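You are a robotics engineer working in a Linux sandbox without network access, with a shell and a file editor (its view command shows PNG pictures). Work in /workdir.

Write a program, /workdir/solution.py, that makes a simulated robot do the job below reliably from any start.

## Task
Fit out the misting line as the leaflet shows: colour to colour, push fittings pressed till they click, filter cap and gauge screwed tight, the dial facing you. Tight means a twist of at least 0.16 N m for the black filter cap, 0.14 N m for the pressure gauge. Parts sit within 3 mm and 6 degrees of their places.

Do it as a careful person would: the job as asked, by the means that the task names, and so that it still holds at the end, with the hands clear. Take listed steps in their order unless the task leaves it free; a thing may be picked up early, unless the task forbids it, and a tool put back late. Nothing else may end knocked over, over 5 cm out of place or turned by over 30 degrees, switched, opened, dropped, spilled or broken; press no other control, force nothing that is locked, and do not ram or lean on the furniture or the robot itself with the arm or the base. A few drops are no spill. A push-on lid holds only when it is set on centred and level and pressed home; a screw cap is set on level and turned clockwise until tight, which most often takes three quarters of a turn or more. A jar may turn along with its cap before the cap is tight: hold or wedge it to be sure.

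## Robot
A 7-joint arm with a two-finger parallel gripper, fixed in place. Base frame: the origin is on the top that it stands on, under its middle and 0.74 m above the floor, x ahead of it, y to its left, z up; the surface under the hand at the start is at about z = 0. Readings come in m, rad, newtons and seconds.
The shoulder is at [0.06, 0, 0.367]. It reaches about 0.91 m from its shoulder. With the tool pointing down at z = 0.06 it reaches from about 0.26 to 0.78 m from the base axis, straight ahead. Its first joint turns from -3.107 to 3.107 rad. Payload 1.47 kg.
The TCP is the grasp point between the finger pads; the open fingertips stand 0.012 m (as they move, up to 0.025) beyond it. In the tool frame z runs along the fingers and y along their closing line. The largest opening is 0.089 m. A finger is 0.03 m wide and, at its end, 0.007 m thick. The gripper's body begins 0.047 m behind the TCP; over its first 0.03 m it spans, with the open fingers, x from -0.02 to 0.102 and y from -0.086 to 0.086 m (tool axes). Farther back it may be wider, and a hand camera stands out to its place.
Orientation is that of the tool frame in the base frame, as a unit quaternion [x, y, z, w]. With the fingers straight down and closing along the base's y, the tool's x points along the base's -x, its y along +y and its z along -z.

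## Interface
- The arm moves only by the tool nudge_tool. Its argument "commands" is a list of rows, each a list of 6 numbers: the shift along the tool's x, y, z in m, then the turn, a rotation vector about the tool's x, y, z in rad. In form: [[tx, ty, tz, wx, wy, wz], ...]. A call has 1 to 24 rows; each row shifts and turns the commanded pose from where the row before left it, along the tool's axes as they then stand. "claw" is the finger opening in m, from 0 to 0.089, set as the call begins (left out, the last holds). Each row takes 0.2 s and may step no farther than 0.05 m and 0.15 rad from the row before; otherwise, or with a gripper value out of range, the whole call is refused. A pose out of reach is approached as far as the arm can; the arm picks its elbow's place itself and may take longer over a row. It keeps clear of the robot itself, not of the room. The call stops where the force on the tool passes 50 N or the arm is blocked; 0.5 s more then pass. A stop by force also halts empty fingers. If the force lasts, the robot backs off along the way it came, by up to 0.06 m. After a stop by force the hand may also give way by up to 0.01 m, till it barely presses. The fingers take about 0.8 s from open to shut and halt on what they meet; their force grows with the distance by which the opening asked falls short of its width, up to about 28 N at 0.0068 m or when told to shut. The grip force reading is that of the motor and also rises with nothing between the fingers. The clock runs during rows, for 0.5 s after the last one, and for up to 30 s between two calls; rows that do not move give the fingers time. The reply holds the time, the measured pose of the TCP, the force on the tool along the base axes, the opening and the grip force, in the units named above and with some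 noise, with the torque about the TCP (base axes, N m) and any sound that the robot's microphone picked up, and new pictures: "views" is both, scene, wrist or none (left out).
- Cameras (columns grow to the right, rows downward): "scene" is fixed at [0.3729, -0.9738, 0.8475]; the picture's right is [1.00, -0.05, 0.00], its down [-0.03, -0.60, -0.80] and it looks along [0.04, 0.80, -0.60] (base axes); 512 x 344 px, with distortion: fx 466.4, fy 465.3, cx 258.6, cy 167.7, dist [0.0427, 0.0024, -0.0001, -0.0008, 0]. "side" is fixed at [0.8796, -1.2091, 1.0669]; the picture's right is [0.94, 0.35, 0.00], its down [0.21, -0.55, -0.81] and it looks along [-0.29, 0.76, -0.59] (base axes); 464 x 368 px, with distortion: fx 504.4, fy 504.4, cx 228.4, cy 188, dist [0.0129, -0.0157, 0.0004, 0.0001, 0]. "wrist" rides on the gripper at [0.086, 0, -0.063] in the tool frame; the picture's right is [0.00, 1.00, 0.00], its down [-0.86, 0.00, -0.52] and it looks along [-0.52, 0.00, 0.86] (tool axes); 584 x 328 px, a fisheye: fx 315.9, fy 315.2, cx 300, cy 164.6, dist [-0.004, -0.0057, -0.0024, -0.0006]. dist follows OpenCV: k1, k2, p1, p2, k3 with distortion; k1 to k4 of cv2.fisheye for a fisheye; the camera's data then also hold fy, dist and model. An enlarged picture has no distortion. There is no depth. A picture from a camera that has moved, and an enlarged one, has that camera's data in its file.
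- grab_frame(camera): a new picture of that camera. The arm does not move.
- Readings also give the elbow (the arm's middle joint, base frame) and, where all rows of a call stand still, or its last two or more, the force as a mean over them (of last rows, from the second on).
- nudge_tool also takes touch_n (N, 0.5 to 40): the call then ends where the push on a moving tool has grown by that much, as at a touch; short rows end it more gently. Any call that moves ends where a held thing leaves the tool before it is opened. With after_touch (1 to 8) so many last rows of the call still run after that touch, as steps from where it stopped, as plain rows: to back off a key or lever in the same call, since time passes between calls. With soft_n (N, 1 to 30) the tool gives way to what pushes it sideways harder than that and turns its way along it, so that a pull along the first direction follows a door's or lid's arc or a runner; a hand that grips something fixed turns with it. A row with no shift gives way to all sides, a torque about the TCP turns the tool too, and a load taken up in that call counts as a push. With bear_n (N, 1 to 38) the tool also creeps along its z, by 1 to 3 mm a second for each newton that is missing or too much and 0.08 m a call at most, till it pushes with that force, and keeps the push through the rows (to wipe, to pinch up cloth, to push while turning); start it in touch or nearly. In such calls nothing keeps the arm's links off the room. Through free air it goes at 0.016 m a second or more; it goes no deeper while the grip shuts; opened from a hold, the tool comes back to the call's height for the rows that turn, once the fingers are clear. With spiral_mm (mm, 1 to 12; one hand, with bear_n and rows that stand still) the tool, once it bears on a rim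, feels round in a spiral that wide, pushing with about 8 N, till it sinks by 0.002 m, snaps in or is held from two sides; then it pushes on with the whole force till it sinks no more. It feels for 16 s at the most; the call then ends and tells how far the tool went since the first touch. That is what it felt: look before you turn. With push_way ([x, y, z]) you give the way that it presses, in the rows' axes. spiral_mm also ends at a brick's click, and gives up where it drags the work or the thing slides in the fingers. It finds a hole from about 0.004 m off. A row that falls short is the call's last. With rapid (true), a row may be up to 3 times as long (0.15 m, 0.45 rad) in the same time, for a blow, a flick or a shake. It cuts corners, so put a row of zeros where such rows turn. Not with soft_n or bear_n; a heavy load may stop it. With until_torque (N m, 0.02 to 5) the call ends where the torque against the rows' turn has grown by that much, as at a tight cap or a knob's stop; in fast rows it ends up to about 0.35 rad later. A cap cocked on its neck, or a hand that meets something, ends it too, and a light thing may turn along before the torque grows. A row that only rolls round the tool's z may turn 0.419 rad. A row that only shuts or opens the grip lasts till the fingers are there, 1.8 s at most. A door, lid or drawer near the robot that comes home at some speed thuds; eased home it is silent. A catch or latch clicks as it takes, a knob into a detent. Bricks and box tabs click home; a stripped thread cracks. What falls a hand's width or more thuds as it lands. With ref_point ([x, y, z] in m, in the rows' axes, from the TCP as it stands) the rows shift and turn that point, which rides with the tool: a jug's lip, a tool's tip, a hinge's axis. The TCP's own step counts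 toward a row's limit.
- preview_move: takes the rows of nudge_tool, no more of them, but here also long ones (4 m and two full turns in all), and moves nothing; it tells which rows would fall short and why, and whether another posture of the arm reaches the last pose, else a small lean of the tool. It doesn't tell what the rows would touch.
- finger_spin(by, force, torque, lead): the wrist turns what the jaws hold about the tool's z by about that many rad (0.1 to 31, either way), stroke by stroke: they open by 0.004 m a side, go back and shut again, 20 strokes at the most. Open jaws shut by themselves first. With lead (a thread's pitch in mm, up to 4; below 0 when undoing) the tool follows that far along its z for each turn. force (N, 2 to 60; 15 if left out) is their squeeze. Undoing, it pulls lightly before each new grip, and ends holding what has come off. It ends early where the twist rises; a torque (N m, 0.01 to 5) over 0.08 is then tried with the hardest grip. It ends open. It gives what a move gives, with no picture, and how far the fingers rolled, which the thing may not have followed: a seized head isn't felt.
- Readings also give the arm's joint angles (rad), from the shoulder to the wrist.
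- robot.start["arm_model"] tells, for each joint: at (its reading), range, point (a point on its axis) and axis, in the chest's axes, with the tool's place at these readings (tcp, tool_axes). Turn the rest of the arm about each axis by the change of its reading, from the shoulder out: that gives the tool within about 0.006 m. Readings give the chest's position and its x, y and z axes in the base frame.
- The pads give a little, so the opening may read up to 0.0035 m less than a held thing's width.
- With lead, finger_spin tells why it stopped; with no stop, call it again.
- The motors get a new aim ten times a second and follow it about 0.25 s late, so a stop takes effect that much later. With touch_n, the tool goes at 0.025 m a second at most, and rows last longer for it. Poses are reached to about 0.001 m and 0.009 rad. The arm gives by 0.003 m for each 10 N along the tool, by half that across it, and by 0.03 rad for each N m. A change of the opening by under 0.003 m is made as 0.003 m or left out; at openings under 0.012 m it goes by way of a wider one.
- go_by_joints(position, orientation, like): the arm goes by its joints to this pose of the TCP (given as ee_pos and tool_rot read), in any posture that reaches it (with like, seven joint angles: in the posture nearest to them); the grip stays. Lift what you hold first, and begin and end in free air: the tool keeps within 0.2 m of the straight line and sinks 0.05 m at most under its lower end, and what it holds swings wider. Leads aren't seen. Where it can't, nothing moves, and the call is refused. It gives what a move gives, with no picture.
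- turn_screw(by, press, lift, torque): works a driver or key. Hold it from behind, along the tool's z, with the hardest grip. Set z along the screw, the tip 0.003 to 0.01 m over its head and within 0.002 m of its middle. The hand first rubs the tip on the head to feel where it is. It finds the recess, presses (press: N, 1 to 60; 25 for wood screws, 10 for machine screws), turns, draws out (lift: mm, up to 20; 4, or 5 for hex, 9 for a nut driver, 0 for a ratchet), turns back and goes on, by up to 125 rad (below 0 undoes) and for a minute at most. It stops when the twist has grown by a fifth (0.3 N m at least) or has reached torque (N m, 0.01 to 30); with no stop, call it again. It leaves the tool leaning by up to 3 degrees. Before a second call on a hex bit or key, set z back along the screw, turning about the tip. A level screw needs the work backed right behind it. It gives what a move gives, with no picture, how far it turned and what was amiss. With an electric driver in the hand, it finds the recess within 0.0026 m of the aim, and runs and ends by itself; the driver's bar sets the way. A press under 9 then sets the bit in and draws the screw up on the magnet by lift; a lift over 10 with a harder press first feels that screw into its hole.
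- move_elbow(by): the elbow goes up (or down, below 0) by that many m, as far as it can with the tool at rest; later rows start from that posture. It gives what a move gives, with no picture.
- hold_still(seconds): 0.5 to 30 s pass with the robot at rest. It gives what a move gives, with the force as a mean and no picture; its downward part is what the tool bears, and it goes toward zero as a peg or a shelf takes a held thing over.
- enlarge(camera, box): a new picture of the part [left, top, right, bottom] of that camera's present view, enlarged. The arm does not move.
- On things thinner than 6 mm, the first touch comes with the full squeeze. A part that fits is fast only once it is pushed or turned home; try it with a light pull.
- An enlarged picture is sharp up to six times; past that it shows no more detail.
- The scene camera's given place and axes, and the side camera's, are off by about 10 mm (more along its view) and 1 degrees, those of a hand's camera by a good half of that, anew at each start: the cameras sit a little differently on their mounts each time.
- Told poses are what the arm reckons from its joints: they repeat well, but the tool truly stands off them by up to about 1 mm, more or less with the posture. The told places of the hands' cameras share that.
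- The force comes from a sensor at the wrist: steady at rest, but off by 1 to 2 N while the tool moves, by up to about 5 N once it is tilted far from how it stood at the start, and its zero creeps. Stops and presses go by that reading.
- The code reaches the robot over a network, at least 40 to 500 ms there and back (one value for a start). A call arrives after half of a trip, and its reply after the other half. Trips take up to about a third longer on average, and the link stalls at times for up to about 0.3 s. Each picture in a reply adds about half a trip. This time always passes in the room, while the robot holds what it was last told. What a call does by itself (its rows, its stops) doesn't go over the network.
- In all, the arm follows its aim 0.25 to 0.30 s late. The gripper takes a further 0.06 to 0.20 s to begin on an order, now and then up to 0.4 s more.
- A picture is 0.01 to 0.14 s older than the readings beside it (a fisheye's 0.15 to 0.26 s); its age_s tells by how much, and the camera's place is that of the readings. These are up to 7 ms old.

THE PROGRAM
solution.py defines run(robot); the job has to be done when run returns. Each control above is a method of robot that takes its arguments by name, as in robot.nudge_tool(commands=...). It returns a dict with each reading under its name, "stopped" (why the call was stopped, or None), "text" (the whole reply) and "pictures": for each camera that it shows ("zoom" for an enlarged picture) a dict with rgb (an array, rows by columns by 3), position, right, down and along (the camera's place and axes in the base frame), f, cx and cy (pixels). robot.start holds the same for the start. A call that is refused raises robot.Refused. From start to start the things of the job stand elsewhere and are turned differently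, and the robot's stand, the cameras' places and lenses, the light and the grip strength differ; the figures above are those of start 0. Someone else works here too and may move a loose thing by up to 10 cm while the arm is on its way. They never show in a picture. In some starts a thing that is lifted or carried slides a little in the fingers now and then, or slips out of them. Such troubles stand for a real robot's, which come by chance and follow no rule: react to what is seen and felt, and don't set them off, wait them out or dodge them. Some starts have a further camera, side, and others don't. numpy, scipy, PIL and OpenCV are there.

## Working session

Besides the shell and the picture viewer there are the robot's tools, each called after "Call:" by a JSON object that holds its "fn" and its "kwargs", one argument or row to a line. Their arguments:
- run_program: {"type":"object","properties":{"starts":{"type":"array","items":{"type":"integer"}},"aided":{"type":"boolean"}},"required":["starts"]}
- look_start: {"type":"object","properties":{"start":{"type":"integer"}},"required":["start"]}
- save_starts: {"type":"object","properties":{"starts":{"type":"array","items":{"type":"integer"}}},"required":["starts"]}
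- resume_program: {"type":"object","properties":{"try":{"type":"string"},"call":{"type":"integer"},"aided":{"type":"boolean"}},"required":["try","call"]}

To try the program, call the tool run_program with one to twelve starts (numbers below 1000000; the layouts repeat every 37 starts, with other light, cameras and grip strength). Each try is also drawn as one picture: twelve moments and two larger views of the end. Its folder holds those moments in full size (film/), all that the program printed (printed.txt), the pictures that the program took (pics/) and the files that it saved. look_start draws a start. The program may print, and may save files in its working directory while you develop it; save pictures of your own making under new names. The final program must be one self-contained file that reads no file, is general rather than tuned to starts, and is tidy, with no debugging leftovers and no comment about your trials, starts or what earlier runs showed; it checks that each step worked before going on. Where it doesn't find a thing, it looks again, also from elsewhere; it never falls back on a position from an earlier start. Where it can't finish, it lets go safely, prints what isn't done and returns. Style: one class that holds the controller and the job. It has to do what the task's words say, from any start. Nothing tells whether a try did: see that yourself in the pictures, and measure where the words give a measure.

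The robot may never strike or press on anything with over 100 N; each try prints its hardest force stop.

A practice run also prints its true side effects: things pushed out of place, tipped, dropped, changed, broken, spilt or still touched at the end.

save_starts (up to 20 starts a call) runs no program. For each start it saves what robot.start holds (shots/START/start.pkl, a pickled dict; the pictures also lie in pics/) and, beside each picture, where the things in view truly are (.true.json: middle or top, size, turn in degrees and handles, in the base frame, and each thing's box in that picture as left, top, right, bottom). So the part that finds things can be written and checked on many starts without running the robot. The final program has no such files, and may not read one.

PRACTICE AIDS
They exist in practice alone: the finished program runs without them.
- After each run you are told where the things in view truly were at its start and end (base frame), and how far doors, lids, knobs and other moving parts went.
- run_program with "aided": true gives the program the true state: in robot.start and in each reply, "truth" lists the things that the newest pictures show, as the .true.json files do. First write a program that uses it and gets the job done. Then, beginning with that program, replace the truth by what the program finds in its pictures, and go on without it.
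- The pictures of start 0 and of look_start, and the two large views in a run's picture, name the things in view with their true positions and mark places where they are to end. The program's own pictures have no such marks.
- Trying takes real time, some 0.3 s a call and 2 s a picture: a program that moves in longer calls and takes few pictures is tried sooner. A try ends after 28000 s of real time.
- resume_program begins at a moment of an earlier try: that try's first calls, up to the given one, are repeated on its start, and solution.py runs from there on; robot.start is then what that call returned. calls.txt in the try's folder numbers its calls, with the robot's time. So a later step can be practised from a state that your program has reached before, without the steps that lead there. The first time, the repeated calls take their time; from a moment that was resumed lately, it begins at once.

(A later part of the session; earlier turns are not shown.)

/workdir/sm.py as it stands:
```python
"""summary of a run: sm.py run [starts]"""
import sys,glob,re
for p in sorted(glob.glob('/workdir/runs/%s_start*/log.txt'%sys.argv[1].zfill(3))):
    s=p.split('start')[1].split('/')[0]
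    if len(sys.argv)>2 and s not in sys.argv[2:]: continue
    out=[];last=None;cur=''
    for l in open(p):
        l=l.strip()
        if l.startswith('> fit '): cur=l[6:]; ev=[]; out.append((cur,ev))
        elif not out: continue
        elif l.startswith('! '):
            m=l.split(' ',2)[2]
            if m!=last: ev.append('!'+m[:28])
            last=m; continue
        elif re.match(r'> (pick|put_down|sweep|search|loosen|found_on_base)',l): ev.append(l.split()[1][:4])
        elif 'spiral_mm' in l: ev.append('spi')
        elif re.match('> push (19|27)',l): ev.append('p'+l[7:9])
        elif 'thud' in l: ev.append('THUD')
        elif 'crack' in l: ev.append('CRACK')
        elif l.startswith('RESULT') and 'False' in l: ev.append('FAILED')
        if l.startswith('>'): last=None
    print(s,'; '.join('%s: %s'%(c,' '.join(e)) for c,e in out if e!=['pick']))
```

Call:
{"fn": "run_program", "kwargs": {
  "starts": [35,2,4,5,10,15,17,32,9],
  "aided": true
}}

```text
start 35: the program ran to its end; ended at 2023 s after 1278 calls; force stops 0; side effects: none; picture: runs/032_start35/film.png
truly, at the start (base frame, m): filter screen middle [0.422, -0.037, 0.033], turned 158.0 degrees; black filter cap middle [0.298, 0.099, 0.016], turned 99.0 degrees; pressure gauge middle [0.304, -0.37, 0.014], turned -112.0 degrees; red tap knob middle [0.421, -0.156, 0.013], turned -14.0 degrees; white bung middle [0.13, -0.145, 0.013], turned -171.0 degrees; blue riser middle [0.344, -0.17, 0.046], turned -88.0 degrees; yellow riser middle [0.345, -0.22, 0.056], turned -88.0 degrees; green riser middle [0.342, -0.12, 0.066], turned -88.0 degrees; blue check valve middle [0.088, -0.305, 0.013], turned 103.0 degrees; yellow check valve middle [0.435, -0.377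, 0.013], turned -5.0 degrees; green check valve middle [0.415, -0.264, 0.013], turned -167.0 degrees; blue mist nozzle middle [0.337, -0.603, 0.009], turned -82.0 degrees; yellow mist nozzle middle [0.078, -0.434, 0.009], turned -43.0 degrees; green mist nozzle middle [0.378, -0.421, 0.009], turned -22.0 degrees; riser holder middle [0.345, -0.21, 0.011], turned -88.0 degrees; misting leaflet middle [0.582, -0.2, 0.133], turned -90.0 degrees
truly, at the end (base frame, m): filter screen middle [0.234, -0.035, 0.055], turned 23.0 degrees; black filter cap middle [0.233, -0.035, 0.079], turned 26.0 degrees; pressure gauge middle [0.233, -0.165, 0.089], turned -90.0 degrees; red tap knob middle [0.233, -0.1, 0.071], turned -133.0 degrees; white bung middle [0.233, -0.39, 0.067], turned 25.0 degrees; blue riser middle [0.233, -0.23, 0.09], turned -103.0 degrees; yellow riser middle [0.233, -0.285, 0.1], turned -117.0 degrees; green riser middle [0.233, -0.34, 0.11], turned -137.0 degrees; blue check valve middle [0.233, -0.23, 0.135], turned 74.0 degrees; yellow check valve middle [0.233, -0.285, 0.155], turned -4.0 degrees; green check valve middle [0.233, -0.34, 0.175], turned -61.0 degrees; blue mist nozzle middle [0.233, -0.23, 0.16], turned 44.0 degrees; yellow mist nozzle middle [0.233, -0.285, 0.18], turned -180.0 degrees; green mist nozzle middle [0.233, -0.34, 0.2], turned -119.0 degrees; riser holder middle [0.344, -0.21, 0.011], turned -88.0 degrees
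cap: it is not where it was
bung: it is hidden from here and needs a closer look first
bung: it is not where it was
LEFT []
real 2008 robot 1802 calls 1274

start 2: the program ran to its end; ended at 1953 s after 1364 calls; force stops 0; side effects: none; picture: runs/032_start2/film.png
truly, at the start (base frame, m): filter screen middle [0.288, 0.173, 0.033], turned 47.0 degrees; black filter cap middle [0.139, -0.161, 0.016], turned 76.0 degrees; pressure gauge middle [0.143, -0.5, 0.01], turned -137.0 degrees; red tap knob middle [0.422, 0.06, 0.013], turned -6.0 degrees; white bung middle [0.325, 0.064, 0.013], turned -180.0 degrees; blue riser middle [0.342, -0.15, 0.046], turned -94.0 degrees; yellow riser middle [0.339, -0.2, 0.056], turned -94.0 degrees; green riser middle [0.346, -0.1, 0.066], turned -94.0 degrees; blue check valve middle [0.111, -0.44, 0.013], turned -16.0 degrees; yellow check valve middle [0.434, -0.524, 0.013], turned 16.0 degrees; green check valve middle [0.431, -0.257, 0.013], turned -41.0 degrees; blue mist nozzle middle [0.282, -0.44, 0.009], turned -147.0 degrees; yellow mist nozzle middle [0.337, -0.348, 0.009], turned 108.0 degrees; green mist nozzle middle [0.214, -0.428, 0.009], turned 154.0 degrees; misting leaflet middle [0.582, -0.15, 0.133], turned -90.0 degrees; riser holder middle [0.339, -0.19, 0.011], turned -94.0 degrees
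truly, at the end (base frame, m): filter screen middle [0.234, 0.015, 0.055], turned -88.0 degrees; black filter cap middle [0.233, 0.015, 0.079], turned -158.0 degrees; pressure gauge middle [0.233, -0.115, 0.089], turned -90.0 degrees; red tap knob middle [0.233, -0.05, 0.071], turned 143.0 degrees; white bung middle [0.233, -0.34, 0.067], turned -135.0 degrees; blue riser middle [0.233, -0.18, 0.09], turned 175.0 degrees; yellow riser middle [0.233, -0.235, 0.1], turned -109.0 degrees; green riser middle [0.233, -0.29, 0.11], turned -139.0 degrees; blue check valve middle [0.233, -0.18, 0.135], turned 0.0 degrees; yellow check valve middle [0.233, -0.235, 0.155], turned -90.0 degrees; green check valve middle [0.233, -0.29, 0.175], turned -61.0 degrees; blue mist nozzle middle [0.233, -0.18, 0.16], turned 45.0 degrees; yellow mist nozzle middle [0.233, -0.235, 0.18], turned -179.0 degrees; green mist nozzle middle [0.233, -0.29, 0.2], turned -30.0 degrees; riser holder middle [0.34, -0.19, 0.011], turned -94.0 degrees
gauge: its dial doesn't face the front
yellow nozzle: it isn't home
LEFT []
real 1942 robot 1762 calls 1361

start 4: the program ran to its end; ended at 2351 s after 1586 calls; force stops 0; side effects: none; picture: runs/032_start4/film.png
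truly, at the start (base frame, m): filter screen middle [0.253, -0.126, 0.033], turned -72.0 degrees; black filter cap middle [0.349, 0.152, 0.016], turned 25.0 degrees; pressure gauge middle [0.506, 0.114, 0.01], turned 54.0 degrees; red tap knob middle [0.214, 0.223, 0.013], turned 90.0 degrees; white bung middle [0.304, 0.28, 0.013], turned -140.0 degrees; blue riser middle [0.438, 0.064, 0.046], turned -44.0 degrees; yellow riser middle [0.474, 0.029, 0.056], turned -44.0 degrees; green riser middle [0.402, 0.098, 0.066], turned -44.0 degrees; blue check valve middle [0.703, -0.15, 0.013], turned 35.0 degrees; yellow check valve middle [0.577, 0.035, 0.013], turned 157.0 degrees; green check valve middle [0.611, -0.088, 0.013], turned -137.0 degrees; blue mist nozzle middle [0.401, -0.151, 0.009], turned 116.0 degrees; yellow mist nozzle middle [0.663, -0.38, 0.009], turned -32.0 degrees; green mist nozzle middle [0.455, -0.265, 0.009], turned -34.0 degrees
truly, at the end (base frame, m): filter screen middle [0.26, 0.069, 0.055], turned -12.0 degrees; black filter cap middle [0.26, 0.069, 0.079], turned -80.0 degrees; pressure gauge middle [0.352, -0.023, 0.089], turned -45.0 degrees; red tap knob middle [0.306, 0.023, 0.071], turned 0.0 degrees; white bung middle [0.511, -0.182, 0.068], turned 145.0 degrees; blue riser middle [0.398, -0.069, 0.09], turned -73.0 degrees; yellow riser middle [0.437, -0.107, 0.1], turned -64.0 degrees; green riser middle [0.476, -0.146, 0.11], turned -88.0 degrees; blue check valve middle [0.398, -0.069, 0.135], turned 42.0 degrees; yellow check valve middle [0.437, -0.107, 0.155], turned 43.0 degrees; green check valve middle [0.476, -0.146, 0.175], turned -90.0 degrees; blue mist nozzle middle [0.398, -0.069, 0.16], turned 101.0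 degrees; yellow mist nozzle middle [0.436, -0.107, 0.184], turned -119.0 degrees; green mist nozzle middle [0.455, -0.265, 0.009], turned -34.0 degrees; riser holder middle [0.467, 0.036, 0.011], turned -44.0 degrees; misting leaflet middle [0.623, 0.199, 0.133], turned -45.0 degrees
gauge: it is not where it was
blue nozzle: there is no room for the fingers
blue nozzle: it had to be slid out into the open
yellow nozzle: it isn't home
yellow nozzle: it isn't home
yellow nozzle: it isn't home
yellow nozzle: it isn't home
yellow nozzle: it isn't home
yellow nozzle: it isn't home
yellow nozzle: it isn't home
yellow nozzle: it isn't home
yellow nozzle: it isn't home
yellow nozzle: it isn't home
yellow nozzle: it isn't home
yellow nozzle: it isn't home
LEFT ['yellow nozzle']
real 2457 robot 2232 calls 1585

start 5: the program ran to its end; ended at 528 s after 314 calls; force stops 0; side effects: none; picture: runs/032_start5/film.png
truly, at the start (base frame, m): filter screen middle [0.438, 0.163, 0.033], turned 164.0 degrees; black filter cap middle [0.392, 0.006, 0.016], turned 17.0 degrees; pressure gauge middle [0.455, -0.197, 0.01], turned -141.0 degrees; red tap knob middle [0.333, 0.178, 0.013], turned -125.0 degrees; white bung middle [0.136, -0.177, 0.013], turned -72.0 degrees; blue riser middle [0.335, -0.205, 0.046], turned -83.0 degrees; yellow riser middle [0.34, -0.255, 0.056], turned -83.0 degrees; green riser middle [0.329, -0.155, 0.066], turned -83.0 degrees; blue check valve middle [0.336, -0.579, 0.013], turned -5.0 degrees; yellow check valve middle [0.352, -0.083, 0.013], turned 77.0 degrees; green check valve middle [0.087, -0.446, 0.013], turned -124.0 degrees; blue mist nozzle middle [0.211, -0.431, 0.009], turned -138.0 degrees; yellow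 mist nozzle middle [0.305, -0.518, 0.009], turned -170.0 degrees; green mist nozzle middle [0.179, -0.608, 0.009], turned -15.0 degrees; misting leaflet middle [0.582, -0.15, 0.133], turned -90.0 degrees; riser holder middle [0.339, -0.245, 0.011], turned -84.0 degrees
truly, at the end (base frame, m): filter screen middle [0.234, 0.015, 0.055], turned 14.0 degrees; black filter cap middle [0.233, 0.015, 0.079], turned -31.0 degrees; pressure gauge middle [0.233, -0.115, 0.093], turned 150.0 degrees; red tap knob middle [0.333, 0.178, 0.013], turned -125.0 degrees; white bung middle [0.136, -0.177, 0.013], turned -72.0 degrees; blue riser middle [0.335, -0.205, 0.046], turned -83.0 degrees; yellow riser middle [0.34, -0.255, 0.056], turned -83.0 degrees; green riser middle [0.329, -0.155, 0.066], turned -83.0 degrees; blue check valve middle [0.336, -0.579, 0.013], turned -5.0 degrees; yellow check valve middle [0.352, -0.083, 0.013], turned 77.0 degrees; green check valve middle [0.087, -0.446, 0.013], turned -124.0 degrees; blue mist nozzle middle [0.211, -0.431, 0.009], turned -138.0 degrees; yellow mist nozzle middle [0.305, -0.518, 0.009], turned -170.0 degrees; green mist nozzle middle [0.179, -0.608, 0.009], turned -15.0 degrees; riser holder middle [0.339, -0.245, 0.011], turned -84.0 degrees; bung holder middle [0.198, 0.15, 0.01], turned -90.0 degrees
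gauge: the hand can't get over it
gauge: the hand can't get over it
gauge: the hand can't get over it
gauge: the hand can't get over it
gauge: the hand can't get over it
gauge: the hand can't get over it
gauge: the hand can't get over it
gauge: the hand can't get over it
gauge: the hand can't get over it
gauge: the hand can't get over it
gauge: the hand can't get over it
gauge: the hand can't get over it
LEFT ['gauge']
real 650 robot 505 calls 312

start 10: the program ran to its end; ended at 2231 s after 1562 calls; force stops 1, the hardest at 50 N; side effects: mist blue nozzle on the floor; picture: runs/032_start10/film.png
truly, at the start (base frame, m): filter screen middle [0.069, 0.414, 0.033], turned -156.0 degrees; black filter cap middle [0.28, 0.304, 0.016], turned -139.0 degrees; pressure gauge middle [0.432, 0.243, 0.01], turned 57.0 degrees; red tap knob middle [0.252, 0.411, 0.013], turned 172.0 degrees; white bung middle [0.142, 0.438, 0.013], turned 167.0 degrees; blue riser middle [0.364, 0.184, 0.046], turned -39.0 degrees; yellow riser middle [0.403, 0.153, 0.056], turned -39.0 degrees; green riser middle [0.325, 0.215, 0.066], turned -39.0 degrees; blue check valve middle [0.297, -0.191, 0.013], turned 119.0 degrees; yellow check valve middle [0.6, -0.153, 0.013], turned 131.0 degrees; green check valve middle [0.56, -0.194, 0.013], turned -5.0 degrees; blue mist nozzle middle [0.194, 0.076, 0.009], turned 48.0 degrees; yellow mist nozzle middle [0.573, 0.012, 0.009], turned -22.0 degrees; green mist nozzle middle [0.554, -0.047, 0.009], turned 14.0 degrees; bung holder middle [0.069, 0.281, 0.01], turned -45.0 degrees; misting leaflet middle [0.541, 0.357, 0.133], turned -45.0 degrees
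truly, at the end (base frame, m): filter screen middle [0.189, 0.21, 0.055], turned -154.0 degrees; black filter cap middle [0.19, 0.211, 0.079], turned -154.0 degrees; pressure gauge middle [0.281, 0.119, 0.089], turned -45.0 degrees; red tap knob middle [0.235, 0.165, 0.071], turned 157.0 degrees; white bung middle [0.441, -0.04, 0.067], turned 47.0 degrees; blue riser middle [0.327, 0.073, 0.09], turned -54.0 degrees; yellow riser middle [0.366, 0.034, 0.1], turned -65.0 degrees; green riser middle [0.405, -0.005, 0.11], turned -81.0 degrees; blue check valve middle [0.327, 0.073, 0.135], turned 45.0 degrees; yellow check valve middle [0.366, 0.034, 0.155], turned 46.0 degrees; green check valve middle [0.405, -0.005, 0.175], turned 1.0 degrees; blue mist nozzle middle [0.405, -0.793, -0.731], turned 62.0 degrees; yellow mist nozzle middle [0.573, 0.012, 0.009], turned -22.0 degrees; green mist nozzle middle [0.554, -0.047, 0.009], turned 14.0 degrees; riser holder middle [0.395, 0.159, 0.011], turned -39.0 degrees
cap: the hand has no room to turn
blue nozzle: it has slipped out of the fingers
blue nozzle: it is not to be seen
blue nozzle: it is not to be seen
blue nozzle: it is not to be seen
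blue nozzle: it is not to be seen
blue nozzle: it is not to be seen
blue nozzle: it is not to be seen
blue nozzle: it is not to be seen
blue nozzle: it is not to be seen
blue nozzle: it is not to be seen
blue nozzle: it is not to be seen
blue nozzle: it is not to be seen
LEFT ['blue nozzle']
real 2137 robot 1911 calls 1560

start 15: the program ran to its end; ended at 1594 s after 848 calls; force stops 0; side effects: none; picture: runs/032_start15/film.png
truly, at the start (base frame, m): filter screen middle [0.351, -0.183, 0.033], turned 29.0 degrees; black filter cap middle [0.174, -0.145, 0.016], turned 154.0 degrees; pressure gauge middle [0.202, -0.457, 0.01], turned -104.0 degrees; red tap knob middle [0.377, 0.005, 0.013], turned -127.0 degrees; white bung middle [0.205, -0.021, 0.013], turned -167.0 degrees; blue riser middle [0.421, -0.125, 0.046], turned -87.0 degrees; yellow riser middle [0.424, -0.175, 0.056], turned -87.0 degrees; green riser middle [0.418, -0.075, 0.066], turned -87.0 degrees; blue check valve middle [0.425, -0.441, 0.013], turned -30.0 degrees; yellow check valve middle [0.102, -0.187, 0.013], turned 65.0 degrees; green check valve middle [0.386, -0.315, 0.013], turned 116.0 degrees; blue mist nozzle middle [0.304, -0.486, 0.009], turned -97.0 degrees; yellow mist nozzle middle [0.37, -0.423, 0.009], turned 68.0 degrees; green mist nozzle middle [0.068, -0.254, 0.009], turned 57.0 degrees; misting leaflet middle [0.6, -0.077, 0.133], turned -96.0 degrees; riser holder middle [0.423, -0.165, 0.011], turned -87.0 degrees
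truly, at the end (base frame, m): filter screen middle [0.283, 0.016, 0.055], turned -46.0 degrees; black filter cap middle [0.283, 0.015, 0.079], turned -146.0 degrees; pressure gauge middle [0.283, -0.115, 0.089], turned -90.0 degrees; red tap knob middle [0.283, -0.05, 0.071], turned -157.0 degrees; white bung middle [0.205, -0.021, 0.013], turned -167.0 degrees; blue riser middle [0.421, -0.125, 0.046], turned -87.0 degrees; yellow riser middle [0.424, -0.175, 0.056], turned -87.0 degrees; green riser middle [0.418, -0.075, 0.066], turned -87.0 degrees; blue check valve middle [0.425, -0.441, 0.013], turned -30.0 degrees; yellow check valve middle [0.102, -0.187, 0.013], turned 65.0 degrees; green check valve middle [0.386, -0.315, 0.013], turned 116.0 degrees; blue mist nozzle middle [0.304, -0.486, 0.009], turned -97.0 degrees; yellow mist nozzle middle [0.37, -0.423, 0.009], turned 68.0 degrees; green mist nozzle middle [0.068, -0.254, 0.009], turned 57.0 degrees; riser holder middle [0.423, -0.165, 0.011], turned -87.0 degrees; bung holder middle [0.248, 0.15, 0.01], turned -90.0 degrees
gauge: its dial doesn't face the front
gauge: its dial doesn't face the front
bung: there is no room for the fingers
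bung: there is no room for the fingers
bung: there is no room for the fingers
bung: there is no room for the fingers
bung: there is no room for the fingers
bung: there is no room for the fingers
bung: there is no room for the fingers
bung: there is no room for the fingers
bung: there is no room for the fingers
bung: there is no room for the fingers
bung: there is no room for the fingers
bung: there is no room for the fingers
LEFT ['bung']
real 1796 robot 1401 calls 846

start 17: the program ran to its end; ended at 2258 s after 1501 calls; force stops 0; side effects: none; picture: runs/032_start17/film.png
truly, at the start (base frame, m): filter screen middle [0.427, 0.04, 0.033], turned 65.0 degrees; black filter cap middle [0.206, -0.052, 0.016], turned -92.0 degrees; pressure gauge middle [0.319, 0.254, 0.01], turned -161.0 degrees; red tap knob middle [0.226, 0.326, 0.013], turned -76.0 degrees; white bung middle [0.175, 0.049, 0.013], turned -150.0 degrees; blue riser middle [0.303, 0.186, 0.046], turned -42.0 degrees; yellow riser middle [0.34, 0.152, 0.056], turned -42.0 degrees; green riser middle [0.266, 0.22, 0.066], turned -42.0 degrees; blue check valve middle [0.501, -0.17, 0.013], turned 152.0 degrees; yellow check valve middle [0.628, -0.159, 0.013], turned 88.0 degrees; green check valve middle [0.492, 0.028, 0.013], turned 53.0 degrees; blue mist nozzle middle [0.362, 0.238, 0.009], turned 94.0 degrees; yellow mist nozzle middle [0.571, 0.054, 0.009], turned -23.0 degrees; green mist nozzle middle [0.414, -0.242, 0.009], turned -88.0 degrees; riser holder middle [0.333, 0.159, 0.011], turned -42.0 degrees; misting leaflet middle [0.563, 0.259, 0.133], turned -45.0 degrees
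truly, at the end (base frame, m): filter screen middle [0.19, 0.139, 0.055], turned -25.0 degrees; black filter cap middle [0.19, 0.14, 0.079], turned -152.0 degrees; pressure gauge middle [0.281, 0.048, 0.089], turned -45.0 degrees; red tap knob middle [0.235, 0.094, 0.071], turned -90.0 degrees; white bung middle [0.441, -0.111, 0.068], turned 150.0 degrees; blue riser middle [0.327, 0.002, 0.09], turned 3.0 degrees; yellow riser middle [0.366, -0.037, 0.1], turned -149.0 degrees; green riser middle [0.405, -0.076, 0.11], turned -102.0 degrees; blue check valve middle [0.327, 0.002, 0.135], turned 105.0 degrees; yellow check valve middle [0.366, -0.037, 0.155], turned 46.0 degrees; green check valve middle [0.405, -0.076, 0.175], turned -15.0 degrees; blue mist nozzle middle [0.327, 0.002, 0.16], turned 90.0 degrees; yellow mist nozzle middle [0.366, -0.037, 0.18], turned -135.0 degrees; green mist nozzle middle [0.405, -0.076, 0.2], turned 14.0 degrees; riser holder middle [0.333, 0.159, 0.011], turned -42.0 degrees
cap: the hand has no room to turn
gauge: the hand has no room to turn
gauge: its dial doesn't face the front
green nozzle: it isn't home
green nozzle: it isn't home
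LEFT []
real 2303 robot 2076 calls 1498

start 32: the program ran to its end; ended at 2102 s after 1179 calls; force stops 0; side effects: none; picture: runs/032_start32/film.png
truly, at the start (base frame, m): filter screen middle [0.477, -0.245, 0.033], turned 35.0 degrees; black filter cap middle [0.357, 0.1, 0.016], turned -158.0 degrees; pressure gauge middle [0.451, -0.373, 0.01], turned -137.0 degrees; red tap knob middle [0.186, -0.148, 0.013], turned -160.0 degrees; white bung middle [0.173, 0.12, 0.013], turned -26.0 degrees; blue riser middle [0.411, -0.174, 0.046], turned -92.0 degrees; yellow riser middle [0.409, -0.224, 0.056], turned -92.0 degrees; green riser middle [0.413, -0.124, 0.066], turned -92.0 degrees; blue check valve middle [0.183, -0.335, 0.013], turned -84.0 degrees; yellow check valve middle [0.294, -0.505, 0.013], turned 12.0 degrees; green check valve middle [0.121, -0.252, 0.013], turned 146.0 degrees; blue mist nozzle middle [0.372, -0.406, 0.009], turned 36.0 degrees; yellow mist nozzle middle [0.417, -0.531, 0.009], turned 79.0 degrees; green mist nozzle middle [0.368, -0.514, 0.009], turned -28.0 degrees; misting leaflet middle [0.628, -0.216, 0.133], turned -90.0 degrees; riser holder middle [0.409, -0.214, 0.011], turned -92.0 degrees
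truly, at the end (base frame, m): filter screen middle [0.283, -0.034, 0.055], turned -55.0 degrees; black filter cap middle [0.283, -0.035, 0.079], turned 15.0 degrees; pressure gauge middle [0.283, -0.165, 0.089], turned -91.0 degrees; red tap knob middle [0.283, -0.1, 0.071], turned -175.0 degrees; white bung middle [0.283, -0.39, 0.067], turned 93.0 degrees; blue riser middle [0.283, -0.23, 0.09], turned -123.0 degrees; yellow riser middle [0.283, -0.285, 0.1], turned -106.0 degrees; green riser middle [0.283, -0.34, 0.11], turned -121.0 degrees; blue check valve middle [0.283, -0.23, 0.135], turned 0.0 degrees; yellow check valve middle [0.283, -0.285, 0.155], turned -87.0 degrees; green check valve middle [0.283, -0.34, 0.175], turned -117.0 degrees; blue mist nozzle middle [0.283, -0.23, 0.16], turned 45.0 degrees; yellow mist nozzle middle [0.283, -0.285, 0.18], turned 180.0 degrees; green mist nozzle middle [0.283, -0.34, 0.2], turned -120.0 degrees; riser holder middle [0.409, -0.214, 0.011], turned -92.0 degrees; misting leaflet middle [0.628, -0.216, 0.133], turned -90.0 degrees
bung: it is hidden from here and needs a closer look first
LEFT []
real 2063 robot 1882 calls 1176

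start 9: the program ran to its end; ended at 2009 s after 1282 calls; force stops 0; side effects: none; picture: runs/032_start9/film.png
truly, at the start (base frame, m): filter screen middle [0.237, 0.373, 0.033], turned 5.0 degrees; black filter cap middle [0.121, 0.35, 0.016], turned 174.0 degrees; pressure gauge middle [0.287, 0.195, 0.014], turned 14.0 degrees; red tap knob middle [0.229, 0.053, 0.013], turned 110.0 degrees; white bung middle [0.178, 0.301, 0.013], turned 52.0 degrees; blue riser middle [0.361, 0.248, 0.046], turned -41.0 degrees; yellow riser middle [0.399, 0.216, 0.056], turned -41.0 degrees; green riser middle [0.323, 0.281, 0.066], turned -41.0 degrees; blue check valve middle [0.426, -0.154, 0.013], turned 162.0 degrees; yellow check valve middle [0.512, 0.008, 0.013], turned 131.0 degrees; green check valve middle [0.398, 0.081, 0.013], turned -34.0 degrees; blue mist nozzle middle [0.621, -0.03, 0.009], turned -70.0 degrees; yellow mist nozzle middle [0.567, 0.028, 0.009], turned 126.0 degrees; green mist nozzle middle [0.564, 0.177, 0.009], turned -44.0 degrees
truly, at the end (base frame, m): filter screen middle [0.189, 0.21, 0.055], turned 21.0 degrees; black filter cap middle [0.19, 0.211, 0.079], turned 130.0 degrees; pressure gauge middle [0.281, 0.119, 0.089], turned -45.0 degrees; red tap knob middle [0.235, 0.165, 0.071], turned 109.0 degrees; white bung middle [0.44, -0.04, 0.067], turned -53.0 degrees; blue riser middle [0.327, 0.073, 0.09], turned -108.0 degrees; yellow riser middle [0.366, 0.034, 0.1], turned -71.0 degrees; green riser middle [0.405, -0.005, 0.11], turned -77.0 degrees; blue check valve middle [0.327, 0.073, 0.135], turned 92.0 degrees; yellow check valve middle [0.366, 0.034, 0.155], turned 46.0 degrees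; green check valve middle [0.405, -0.005, 0.175], turned 13.0 degrees; blue mist nozzle middle [0.327, 0.073, 0.16], turned 88.0 degrees; yellow mist nozzle middle [0.366, 0.034, 0.18], turned -120.0 degrees; green mist nozzle middle [0.405, -0.004, 0.201], turned -39.0 degrees; riser holder middle [0.392, 0.222, 0.011], turned -41.0 degrees
cap: the hand has no room to turn
green nozzle: it isn't home
green nozzle: it isn't home
LEFT []
real 2037 robot 1808 calls 1282
```

```bash
cd /workdir && python3 sm.py 32; python3 lv.py 32 4 '> set_in yellow nozzle' 110 | cut -c1-150
```

```text
10 cap: pick !the hand has no room to turn; gauge: pick loos; bung: pick spi p19; green valve: pick spi; blue nozzle: pick put_ pick THUD !it has slipped out of the fi sear THUD foun sear foun sear foun sear foun sear foun sear foun sear foun sear foun sear foun sear foun sear foun FAILED
15 gauge: pick loos !its dial doesn't face the fr loos loos !its dial doesn't face the fr loos; bung: !there is no room for the fin swee !there is no room for the fin swee !there is no room for the fin swee !there is no room for the fin swee !there is no room for the fin swee !there is no room for the fin swee !there is no room for the fin swee !there is no room for the fin swee !there is no room for the fin swee !there is no room for the fin swee !there is no room for the fin swee !there is no room for the fin FAILED
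17 cap: pick !the hand has no room to turn; gauge: pick loos loos !the hand has no room to turn loos !its dial doesn't face the fr loos; bung: pick put_ pick p19; yellow valve: pick p19; blue nozzle: pick spi p19; yellow nozzle: pick p19; green nozzle: pick p19 !it isn't home !it isn't home
2 gauge: pick loos !its dial doesn't face the fr loos; bung: pick p19; blue nozzle: pick p19; yellow nozzle: pick spi p19 !it isn't home; green nozzle: pick p19
32 gauge: pick loos; bung: pick !it is hidden from here and n pick p19; blue nozzle: pick p19; yellow nozzle: pick spi p19; green nozzle: pick spi p19
35 cap: pick !it is not where it was sear pick; gauge: pick loos; bung: pick !it is hidden from here and n pick !it is not where it was sear pick p19; blue valve: pick spi; yellow valve: pick spi; blue nozzle: pick spi; yellow nozzle: pick spi p19; green nozzle: pick p19
4 gauge: pick !it is not where it was pick loos; knob: pick p19; bung: pick p19; blue riser: pick p19; yellow riser: pick p19; green valve: pick p19; blue nozzle: !there is no room for the fin swee !it had to be slid out into t sear pick p19; yellow nozzle: pick p19 !it isn't home !it isn't home !it isn't home !it isn't home !it isn't home !it isn't home !it isn't home !it isn't home !it isn't home !it isn't home !it isn't home !it isn't home FAILED
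5 gauge: pick !the hand can't get over it !the hand can't get over it !the hand can't get over it !the hand can't get over it !the hand can't get over it !the hand can't get over it !the hand can't get over it !the hand can't get over it !the hand can't get over it !the hand can't get over it !the hand can't get over it !the hand can't get over it FAILED
9 cap: pick !the hand has no room to turn; gauge: pick loos; bung: pick p19; blue valve: pick spi; green valve: pick put_ pick spi; blue nozzle: pick spi p19; yellow nozzle: pick p19; green nozzle: pick put_ pick spi p19 !it isn't home !it isn't home
> set_in yellow nozzle
> present yellow nozzle
#1058 n {[0.5,-0.1,-120]} [ 664.5 -380.2 178.8] F [0.1,0.6,-0.9] op18.
#1059 J [ 562.1 -549.6 323.1] F [0.0,0.4,-0.7] op18.
#1060 J [ 294.1 -687.2 561.2] F [-0.6,0.1,-0.6] op18.
#1061 J [ -98.5 -595.4 798.9] F [0.1,-0.4,-0.6] op18.
#1062 J [ 146.9 -682.5 517.3] F [-0.1,0.0,-0.4] op18.
#1063 J [ 370.9 -479.9 291.2] F [-0.1,-0.1,-0.4] op18.
#1064 J [ 427.2 -122.6 230.8] F [0.4,0.6,-0.2] op18.
#1065 n {[-20.7,1.5,0]} [ 429. -123.6 209.5] F [0.0,0.3,-0.1] op18.
> sight_base yellow nozzle
#1066 n {[still]} [ 429.9 -123.7 209.6] F [0.17,0.52,-0.03] op18.
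fit yellow valve m0.75 s0.92 [ 436.6 -106.5 136. ] [0. 0. 1.]
#1068 n {[0.1,19,-15.6]} [ 438.3 -146.7 209.3] F [0.3,0.8,-0.1] op18.
fit yellow valve m0.63 s0.78 [ 436.3 -106.2 136. ] [0. 0. 1.]
#1070 n {t5,[-2.2,-21.3,15.4]} [ 427.6 -122.9 207.4] F [0.5,0.2,0.3] op18.
fit yellow nozzle m0.84 s0.90 [ 437. -106.4 191.3] [ 0.00 -0.00 1.  ]
#1072 n {t5,[-6.8,-0.2,-0.1]} [ 427.6 -123.1 200.4] F [0.2,0.5,0.6] op18.
fit yellow nozzle m0.82 s0.89 [ 437.1 -106.5 184. ] [0.00 0.00 1.  ]
#1074 n {t5,[-3.6,-0.3,0]} [ 427.6 -123.1 197.4] F [0.2,0.5,0.1] op18.
#1075 n {t5,[-3.6,-0.3,0]} [ 427.6 -122.8 193. ] F [0.4,0.5,-0.3] op18.
#1076 n {t5,[-1.7,-0.1,-0.2]} [ 426.5 -122.9 192.2] F [0.4,0.7,0.0] op18.
#1077 n {[still]} [ 426.5 -123.  192.2] F [0.33,0.54,-0.05] op18.
> push 7 0.01
#1078 n {t2,[-14.4,0,-0.1]} [ 426.6 -122.8 187.4] F [-0.1,0.9,0.5] op18. STOP
#1079 n {[-1,-0.1,0]} [ 426.6 -122.6 187.1] F [-0.03,0.62,2.54] op18.
#1080 n {[-1,-0.1,0]} [ 426.8 -122.1 186.8] F [-0.29,0.5,4.33] op18.
#1081 n {[-1,-0.1,-0.1]} [ 426.9 -122.  186.6] F [-0.51,0.32,5.19] op18.
#1082 n {[-1,-0.1,-0.1]} [ 427. -122.  186.5] F [-0.88,-0.15,7.75] op18.
#1083 n {[2.2,-0.1,-0.1]} [ 426.7 -122.  186.6] F [0.46,0.71,3.26] op18.
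= in 3.2 yellow nozzle 7
> push 19 0.00
#1084 n {[-1,0,0]} [ 426.9 -121.9 186.5] F [-0.2,0.02,5.44] op18.
#1085 n {[-1,0,-0.1]} [ 426.6 -122.2 186.5] F [0.89,0.65,7.56] op18.
#1086 n {[-1,0.1,0]} [ 427.1 -122.  186.4] F [-0.57,-0.26,10.09] op18.
#1087 n {[-1,-0.1,-0.2]} [ 426.9 -122.1 186.3] F [0.35,0.37,12.21] op18.
#1088 n {[-1,0,0]} [ 426.8 -122.3 186.2] F [0.4,0.43,12.13] op18.
#1089 n {[-1,0,0]} [ 426.8 -122.4 186.1] F [0.56,0.28,14.63] op18.
#1090 n {[-1,0,0]} [ 427. -122.2 184.8] F [0.58,0.15,14.75] op18.
#1091 n {[-1,0.1,-0.1]} [ 427. -122.2 184.7] F [0.39,-0.08,16.87] op18.
#1092 n {[-1,0,-0.1]} [ 427.3 -122.4 184.2] F [0.52,-0.52,18.0] op18.
#1093 n {[-1,0.1,-0.1]} [ 427.5 -122.4 184.1] F [-0.07,-0.71,19.06] op18.
#1094 n {[5.4,0.1,-0.1]} [ 427.2 -122.6 184.2] F [1.4,0.65,8.17] op18.
= in 5.5 yellow nozzle 19
fit yellow nozzle m0.81 s0.92 [ 436.7 -106.1 168. ] [-0.00 -0.00 1.  ]
#1096 n {claw: 0.03,[still]} [ 427.3 -122.6 184.1] F [0.31,0.47,0.39] op32.
#1097 n {t8,[40,0,0.6]} [ 426.4 -122.7 220.5] F [0.0,0.5,-0.4] op32.
> fasten yellow nozzle
> press yellow nozzle 44
> hover yellow nozzle 0.06 0
#1098 n {[20,0.1,0.2]} [ 426.5 -122.9 240.8] F [0.2,0.5,-0.5] op32.
#1099 J [371.1 -84.5 297. ] F [-0.1,0.6,-0.6] op32.
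#1100 J [302.1 -2.5 273.7] F [0.0,0.7,0.0] op32.
#1101 J [306.3 -54.8 249.5] F [-0.4,0.7,-0.1] op32.
#1102 J [ 333.7 -109.2 309. ] F [0.2,1.0,-0.5] op32.
#1103 J [ 380.8 -120.1 280.4] F [-0.3,0.8,-0.8] op32.
#1104 J [ 437.7 -107.1 267.8] F [-0.6,0.5,-0.6] op32.
#1105 n {[0,-0.1,0.2]} [ 437.7 -107.1 267.8] F [-0.6,0.3,-0.6] op32.
#1106 n {claw: 0.0,[still]} [ 437.7 -107.1 267.8] F [-0.45,0.41,-0.69] op 0.0
#1107 n {t6,[0.1,0,40.3]} [ 437.5 -107.3 227.2] F [-0.6,0.5,-0.6] op 0.0
#1108 n {[still]} [ 437.6 -107.3 227.4] F [-0.43,0.61,-0.57] op 0.0
> push 44 0.01
#1109 n {t2,[0,0.1,13.8]} [ 437.9 -107.5 225. ] F [-0.5,0.7,-0.2] op 0.0 STOP
#1110 n {[0,0,1]} [ 438. -107.5 224.9] F [-0.18,0.96,1.78] op 0.0
#1111 n {[0.1,0,1]} [ 438.2 -107.4 224.9] F [-0.54,1.29,3.73] op 0.0
#1112 n {[0.1,0,1]} [ 438.2 -107.5 224.8] F [-0.48,1.42,5.44] op 0.0
#1113 n {[0.1,0,1]} [ 438.6 -107.  224.8] F [-1.2,0.96,7.22] op 0.0
#1114 n {[0,-0.1,1]} [ 439.3 -107.3 224.7] F [-1.4,1.2,9.12] op 0.0
#1115 n {[0.1,-0.2,1]} [ 439.4 -107.1 224.6] F [-1.15,0.52,10.46] op 0.0
#1116 n {[0,-0.1,1]} [ 439.8 -107.  224.6] F [-1.31,0.54,11.93] op 0.0
#1117 n {[0,-0.1,1]} [ 440.1 -106.9 224.7] F [-1.02,0.67,13.29] op 0.0
#1118 n {[0,-0.1,1]} [ 440.5 -106.9 224.4] F [-0.98,0.7,14.95] op 0.0
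#1119 n {[0,-0.1,1]} [ 440.9 -107.1 224.3] F [-0.73,0.79,16.22] op 0.0
#1120 n {[0,-0.1,1]} [ 440.9 -107.2 224.3] F [-0.58,0.77,16.42] op 0.0
#1121 n {[0,0,1]} [ 442.1 -107.7 224.2] F [-0.12,0.74,17.41] op 0.0
#1122 n {[0,0,1]} [ 442.8 -107.8 223.9] F [0.82,0.32,18.82] op 0.0
#1123 n {[0,0.2,1]} [ 443.3 -108.3 223.8] F [1.04,0.65,20.05] op 0.0
#1124 n {[0,0.2,1]} [ 444.5 -108.1 223.3] F [1.74,0.23,21.1] op 0.0
#1125 n {[0,0.3,1]} [ 444.7 -108.1 223.2] F [1.98,0.19,21.34] op 0.0
#1126 n {[0,0.3,1]} [ 445. -108.2 222.8] F [1.72,0.32,22.81] op 0.0
#1127 n {[0,0.3,1]} [ 445.4 -108.4 222.8] F [0.71,0.7,25.1] op 0.0
#1128 n {[0,0.1,1]} [ 445.7 -108.5 222.9] F [0.58,1.07,26.6] op 0.0
#1129 n {[0.1,0.1,1]} [ 446. -108.5 222.9] F [-0.1,1.29,28.53] op 0.0
#1130 n {[0.1,0,1]} [ 446.5 -108.6 222.7] F [-0.89,1.51,30.4] op 0.0
#1131 n {[0.1,-0.1,1]} [ 446.7 -108.3 222.6] F [-1.41,1.3,32.27] op 0.0
#1132 n {[0.1,-0.2,1]} [ 446.8 -108.6 222.6] F [-1.34,1.64,34.04] op 0.0
#1133 n {[0.1,-0.2,1]} [ 447.3 -108.3 222.5] F [-2.04,1.1,35.93] op 0.0
#1134 n {[0,-0.3,1]} [ 447.2 -108.2 222.5] F [-1.92,1.03,37.23] op 0.0
#1135 n {[0,-0.3,1]} [ 447.5 -108.6 222.4] F [-2.35,2.09,39.16] op 0.0
#1136 n {[0.2,-0.4,1]} [ 447.4 -108.5 222.4] F [-2.27,1.8,40.83] op 0.0
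#1137 n {[0.1,-0.3,1]} [ 447.6 -108.4 222.4] F [-2.53,1.84,42.19] op 0.0
#1138 n {[0.1,-0.4,1]} [ 447.6 -108.4 222.4] F [-2.59,1.85,42.58] op 0.0
#1139 n {[0.1,-0.4,1]} [ 447.5 -108.5 222.3] F [-2.27,2.03,44.06] op 0.0
#1140 n {[0.1,0.1,-12.5]} [ 443.7 -107.2 222.9] F [1.74,-0.28,24.15] op 0.0
#1141 n {[-0.1,0.4,-20]} [ 436.7 -105.  227.2] F [0.2,0.8,-0.9] op 0.0
! fasten it isnt home
> fasten yellow nozzle
> press yellow nozzle 44
> hover yellow nozzle 0.06 0
#1142 n {[0,0,-20]} [ 436.7 -105.3 247.3] F [-0.1,0.5,-0.8] op 0.0
#1143 J [ 437.8 -107.6 266.9] F [0.1,0.6,-0.5] op 0.0
#1144 n {[0.3,-0.2,0.3]} [ 437.7 -107.5 266.7] F [-0.1,0.5,-0.8] op 0.0
#1145 n {claw: 0.0,[still]} [ 437.8 -107.5 266.7] F [-0.11,0.53,-0.74] op 0.0
#1146 n {t6,[0.4,-0.3,40.4]} [ 436.8 -106.7 225.6] F [-0.2,0.8,-0.8] op 0.0
#1147 n {t6,[-0.1,0.4,-0.4]} [ 437.9 -106.2 225.6] F [-0.4,1.0,-0.9] op 0.0
#1148 n {t6,[-0.4,-0.1,-0.3]} [ 437.9 -106.4 226.6] F [-0.1,0.5,-0.8] op 0.0
#1149 n {[still]} [ 437.8 -106.4 226.5] F [-0.06,0.49,-0.91] op 0.0
> push 44 0.01
#1150 n {t2,[0,0,12.7]} [ 437.5 -107.2 225.3] F [0.3,0.2,-0.2] op 0.0 STOP
#1151 n {[0,0.1,1]} [ 437.7 -107.2 225.3] F [0.1,0.47,1.65] op 0.0
```

```bash
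cd /workdir && ls runs/032_start4 | grep -v fit_ | head -30; sed -n 1112,1116p runs/032_start4/calls.txt | cut -c1-400; grep -n "#1104 " runs/032_start4/log.txt | cut -c1-300;  grep -n "#1064 " runs/032_start4/log.txt | cut -c1-300; T=1 python3 lv.py 32 4 '#1126 ' 14 | cut -c1-150
```

```text
calls.txt
ck_blue_nozzle.pkl
ck_blue_riser.pkl
ck_blue_valve.pkl
ck_bung.pkl
ck_cap.pkl
ck_gauge.pkl
ck_green_riser.pkl
ck_green_valve.pkl
ck_knob.pkl
ck_screen.pkl
ck_yellow_nozzle.pkl
ck_yellow_riser.pkl
ck_yellow_valve.pkl
film
film.png
log.txt
pics
printed.txt
solution.py
1112 1714.4 s nudge_tool
1113 1715.8 s nudge_tool
1114 1717.1 s nudge_tool
1115 1718.5 s nudge_tool
1116 1719.8 s nudge_tool
2064:  #1104 t1703 go_by {'q': [-0.284, -0.178, 0.009, 2.412, 0.0, 0.913, -1.651], 'dq': 0.03} [ 437.7 -107.1  267.8] F [-0.6, 0.5, -0.6] [-0.07, -0.09, 0.02] op 0.032  
2000:  #1064 t1650 go_by {'q': [-2.224, 1.424, 1.213, 2.335, 0.115, 0.99, -2.007], 'dq': 0.01} [ 427.2 -122.6  230.8] F [0.4, 0.6, -0.2] [0.02, -0.01, 0.01] op 0.018  
#1126 n {[0,0.3,1]} [ 445. -108.2 222.8] F [1.72,0.32,22.81] [-0.12,-0.05,0.03] op 0.0
#1127 n {[0,0.3,1]} [ 445.4 -108.4 222.8] F [0.71,0.7,25.1] [-0.07,0.02,0.04] op 0.0
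#1128 n {[0,0.1,1]} [ 445.7 -108.5 222.9] F [0.58,1.07,26.6] [-0.05,0.05,0.04] op 0.0
#1129 n {[0.1,0.1,1]} [ 446. -108.5 222.9] F [-0.1,1.29,28.53] [-0.04,0.09,0.05] op 0.0
#1130 n {[0.1,0,1]} [ 446.5 -108.6 222.7] F [-0.89,1.51,30.4] [-0.05,0.1,0.05] op 0.0
#1131 n {[0.1,-0.1,1]} [ 446.7 -108.3 222.6] F [-1.41,1.3,32.27] [-0.05,0.15,0.06] op 0.0
#1132 n {[0.1,-0.2,1]} [ 446.8 -108.6 222.6] F [-1.34,1.64,34.04] [-0.05,0.15,0.05] op 0.0
#1133 n {[0.1,-0.2,1]} [ 447.3 -108.3 222.5] F [-2.04,1.1,35.93] [-0.08,0.12,0.06] op 0.0
#1134 n {[0,-0.3,1]} [ 447.2 -108.2 222.5] F [-1.92,1.03,37.23] [-0.08,0.12,0.05] op 0.0
#1135 n {[0,-0.3,1]} [ 447.5 -108.6 222.4] F [-2.35,2.09,39.16] [-0.05,0.11,0.04] op 0.0
#1136 n {[0.2,-0.4,1]} [ 447.4 -108.5 222.4] F [-2.27,1.8,40.83] [-0.04,0.13,0.05] op 0.0
#1137 n {[0.1,-0.3,1]} [ 447.6 -108.4 222.4] F [-2.53,1.84,42.19] [-0.04,0.17,0.05] op 0.0
#1138 n {[0.1,-0.4,1]} [ 447.6 -108.4 222.4] F [-2.59,1.85,42.58] [-0.04,0.16,0.05] op 0.0
#1139 n {[0.1,-0.4,1]} [ 447.5 -108.5 222.3] F [-2.27,2.03,44.06] [-0.06,0.13,0.05] op 0.0
```

```bash
cd /workdir && for s in 2 17 9; do echo == $s; python3 lv.py 32 $s "isn't home" -40 | grep -v "^>" | awk 'NR%3==1' | cut -c1-120; done
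```

```text
== 2
#1246 n {[-40,0.1,-0.1]} [ 213.4 -235.4 264.9] F [3.2,-0.7,-3.4] op31.9
#1249 n {[0,-0.1,-0.2]} [ 232.7 -235.3 269. ] F [0.1,0.4,0.4] op31.9
#1252 n {[still]} [ 232.8 -235.3 229.7] F [0.27,0.84,0.25] op 0.0
#1255 n {[0,0,1]} [ 232.9 -236.1 224.3] F [-0.4,1.36,5.15] op 0.0
#1258 n {[0.1,0.2,1]} [ 233. -236.6 224.2] F [-0.04,1.59,10.74] op 0.0
#1261 n {[0,0.1,1]} [ 234.5 -237.7 223.8] F [-0.66,0.96,16.04] op 0.0
#1264 n {[0,0,1]} [ 234.8 -239.  223.4] F [0.68,-0.07,19.2] op 0.0
#1267 n {[0,-0.3,1]} [ 236.3 -241.3 222.4] F [1.4,-1.14,23.51] op 0.0
#1270 n {[0,-0.1,1]} [ 236.8 -242.5 222.4] F [0.18,1.07,28.76] op 0.0
#1273 n {[0,0.2,1]} [ 237. -242.8 222.2] F [-0.92,1.62,34.96] op 0.0
#1276 n {[0.2,0.3,1]} [ 237.4 -242.9 222. ] F [-1.64,2.11,40.88] op 0.0
#1279 n {[0.1,0.1,-12.5]} [ 232.7 -237.1 219.3] F [0.2,2.73,17.31] op 0.0 {heard: snap}
== 17
#1409 J [406. -75.9 287.7] F [0.0,0.2,-0.2] op31.9
#1412 n {t6,[-0.2,-0.6,40.2]} [406.5 -75.9 247.2] F [-0.1,0.3,-0.5] op 0.0
#1415 n {t2,[0,-0.1,14.2]} [407. -75.8 244.7] F [0.2,0.0,0.3] op 0.0 STOP
#1418 n {[0.2,-0.1,1]} [407.6 -76.2 244.7] F [-1.56,-0.19,6.4] op 0.0
#1421 n {[0.2,0.1,1]} [408.2 -76.9 244.6] F [-1.66,-0.04,11.22] op 0.0
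#1424 n {[0.2,0.1,1]} [408.7 -77.4 244.2] F [-1.51,-0.37,15.7] op 0.0
#1427 n {[0.2,0,1]} [409.1 -78.4 244.1] F [-1.05,-1.03,18.61] op 0.0
#1430 n {[0.3,-0.3,1]} [410.3 -79.8 243.2] F [-0.39,-2.65,22.79] op 0.0
#1433 n {[0.2,-0.4,1]} [410.9 -81.4 242.8] F [0.22,-2.5,26.06] op 0.0
#1436 n {[0.4,-0.1,1]} [411.7 -82. 242.7] F [-1.3,-0.96,32.08] op 0.0
#1439 n {[0.4,0.2,1]} [411.8 -82.3 242.3] F [-2.05,-0.16,37.43] op 0.0
#1442 n {[0.4,0.2,1]} [411.8 -82.4 242.2] F [-2.39,-0.03,42.4] op 0.0
#1445 n {[0.1,0.1,-13]} [408.7 -81.8 242.9] F [2.44,-0.44,23.22] op 0.0
== 9
#1187 n {t6,[0.5,0.2,39.9]} [405.3 -3.5 249.2] F [-0.5,0.1,0.6] op 0.0
#1190 n {[still]} [405.7 -4.8 249.2] F [-0.61,0.17,0.58] op 0.0
#1193 n {[0,0,1]} [406.4 -4.4 247.1] F [-0.69,0.17,3.94] op 0.0
#1196 n {[0,0,1]} [406.7 -4.1 246.2] F [-1.1,-0.11,7.49] op 0.0
#1199 n {[0.2,-0.1,1]} [407.2 -4.3 245.8] F [-1.51,0.53,11.55] op 0.0
#1202 n {[0.2,0,1]} [408.2 -4.3 245.2] F [-1.54,1.13,16.46] op 0.0
#1205 n {[0.1,0.1,1]} [408.8 -3.6 244.1] F [-0.79,1.48,18.31] op 0.0
#1208 n {[0.2,0.2,1]} [410.6 -2.5 243.7] F [-0.18,2.14,22.31] op 0.0
#1211 n {[0.2,0.4,1]} [412.4 -1.3 242.8] F [-0.03,1.56,25.64] op 0.0
#1214 n {[0.3,0.1,1]} [412.8 -1.3 242.9] F [-1.11,1.7,31.47] op 0.0
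#1217 n {[0.2,-0.1,1]} [413.3 -0.8 242.8] F [-2.15,0.79,37.16] op 0.0
#1220 n {[0.2,-0.3,1]} [413.7 -0.6 242.5] F [-2.95,0.84,42.44] op 0.0
#1223 n {[0,0.1,-12.6]} [411.  -0.4 242.9] F [2.22,0.57,23.39] op 0.0
```

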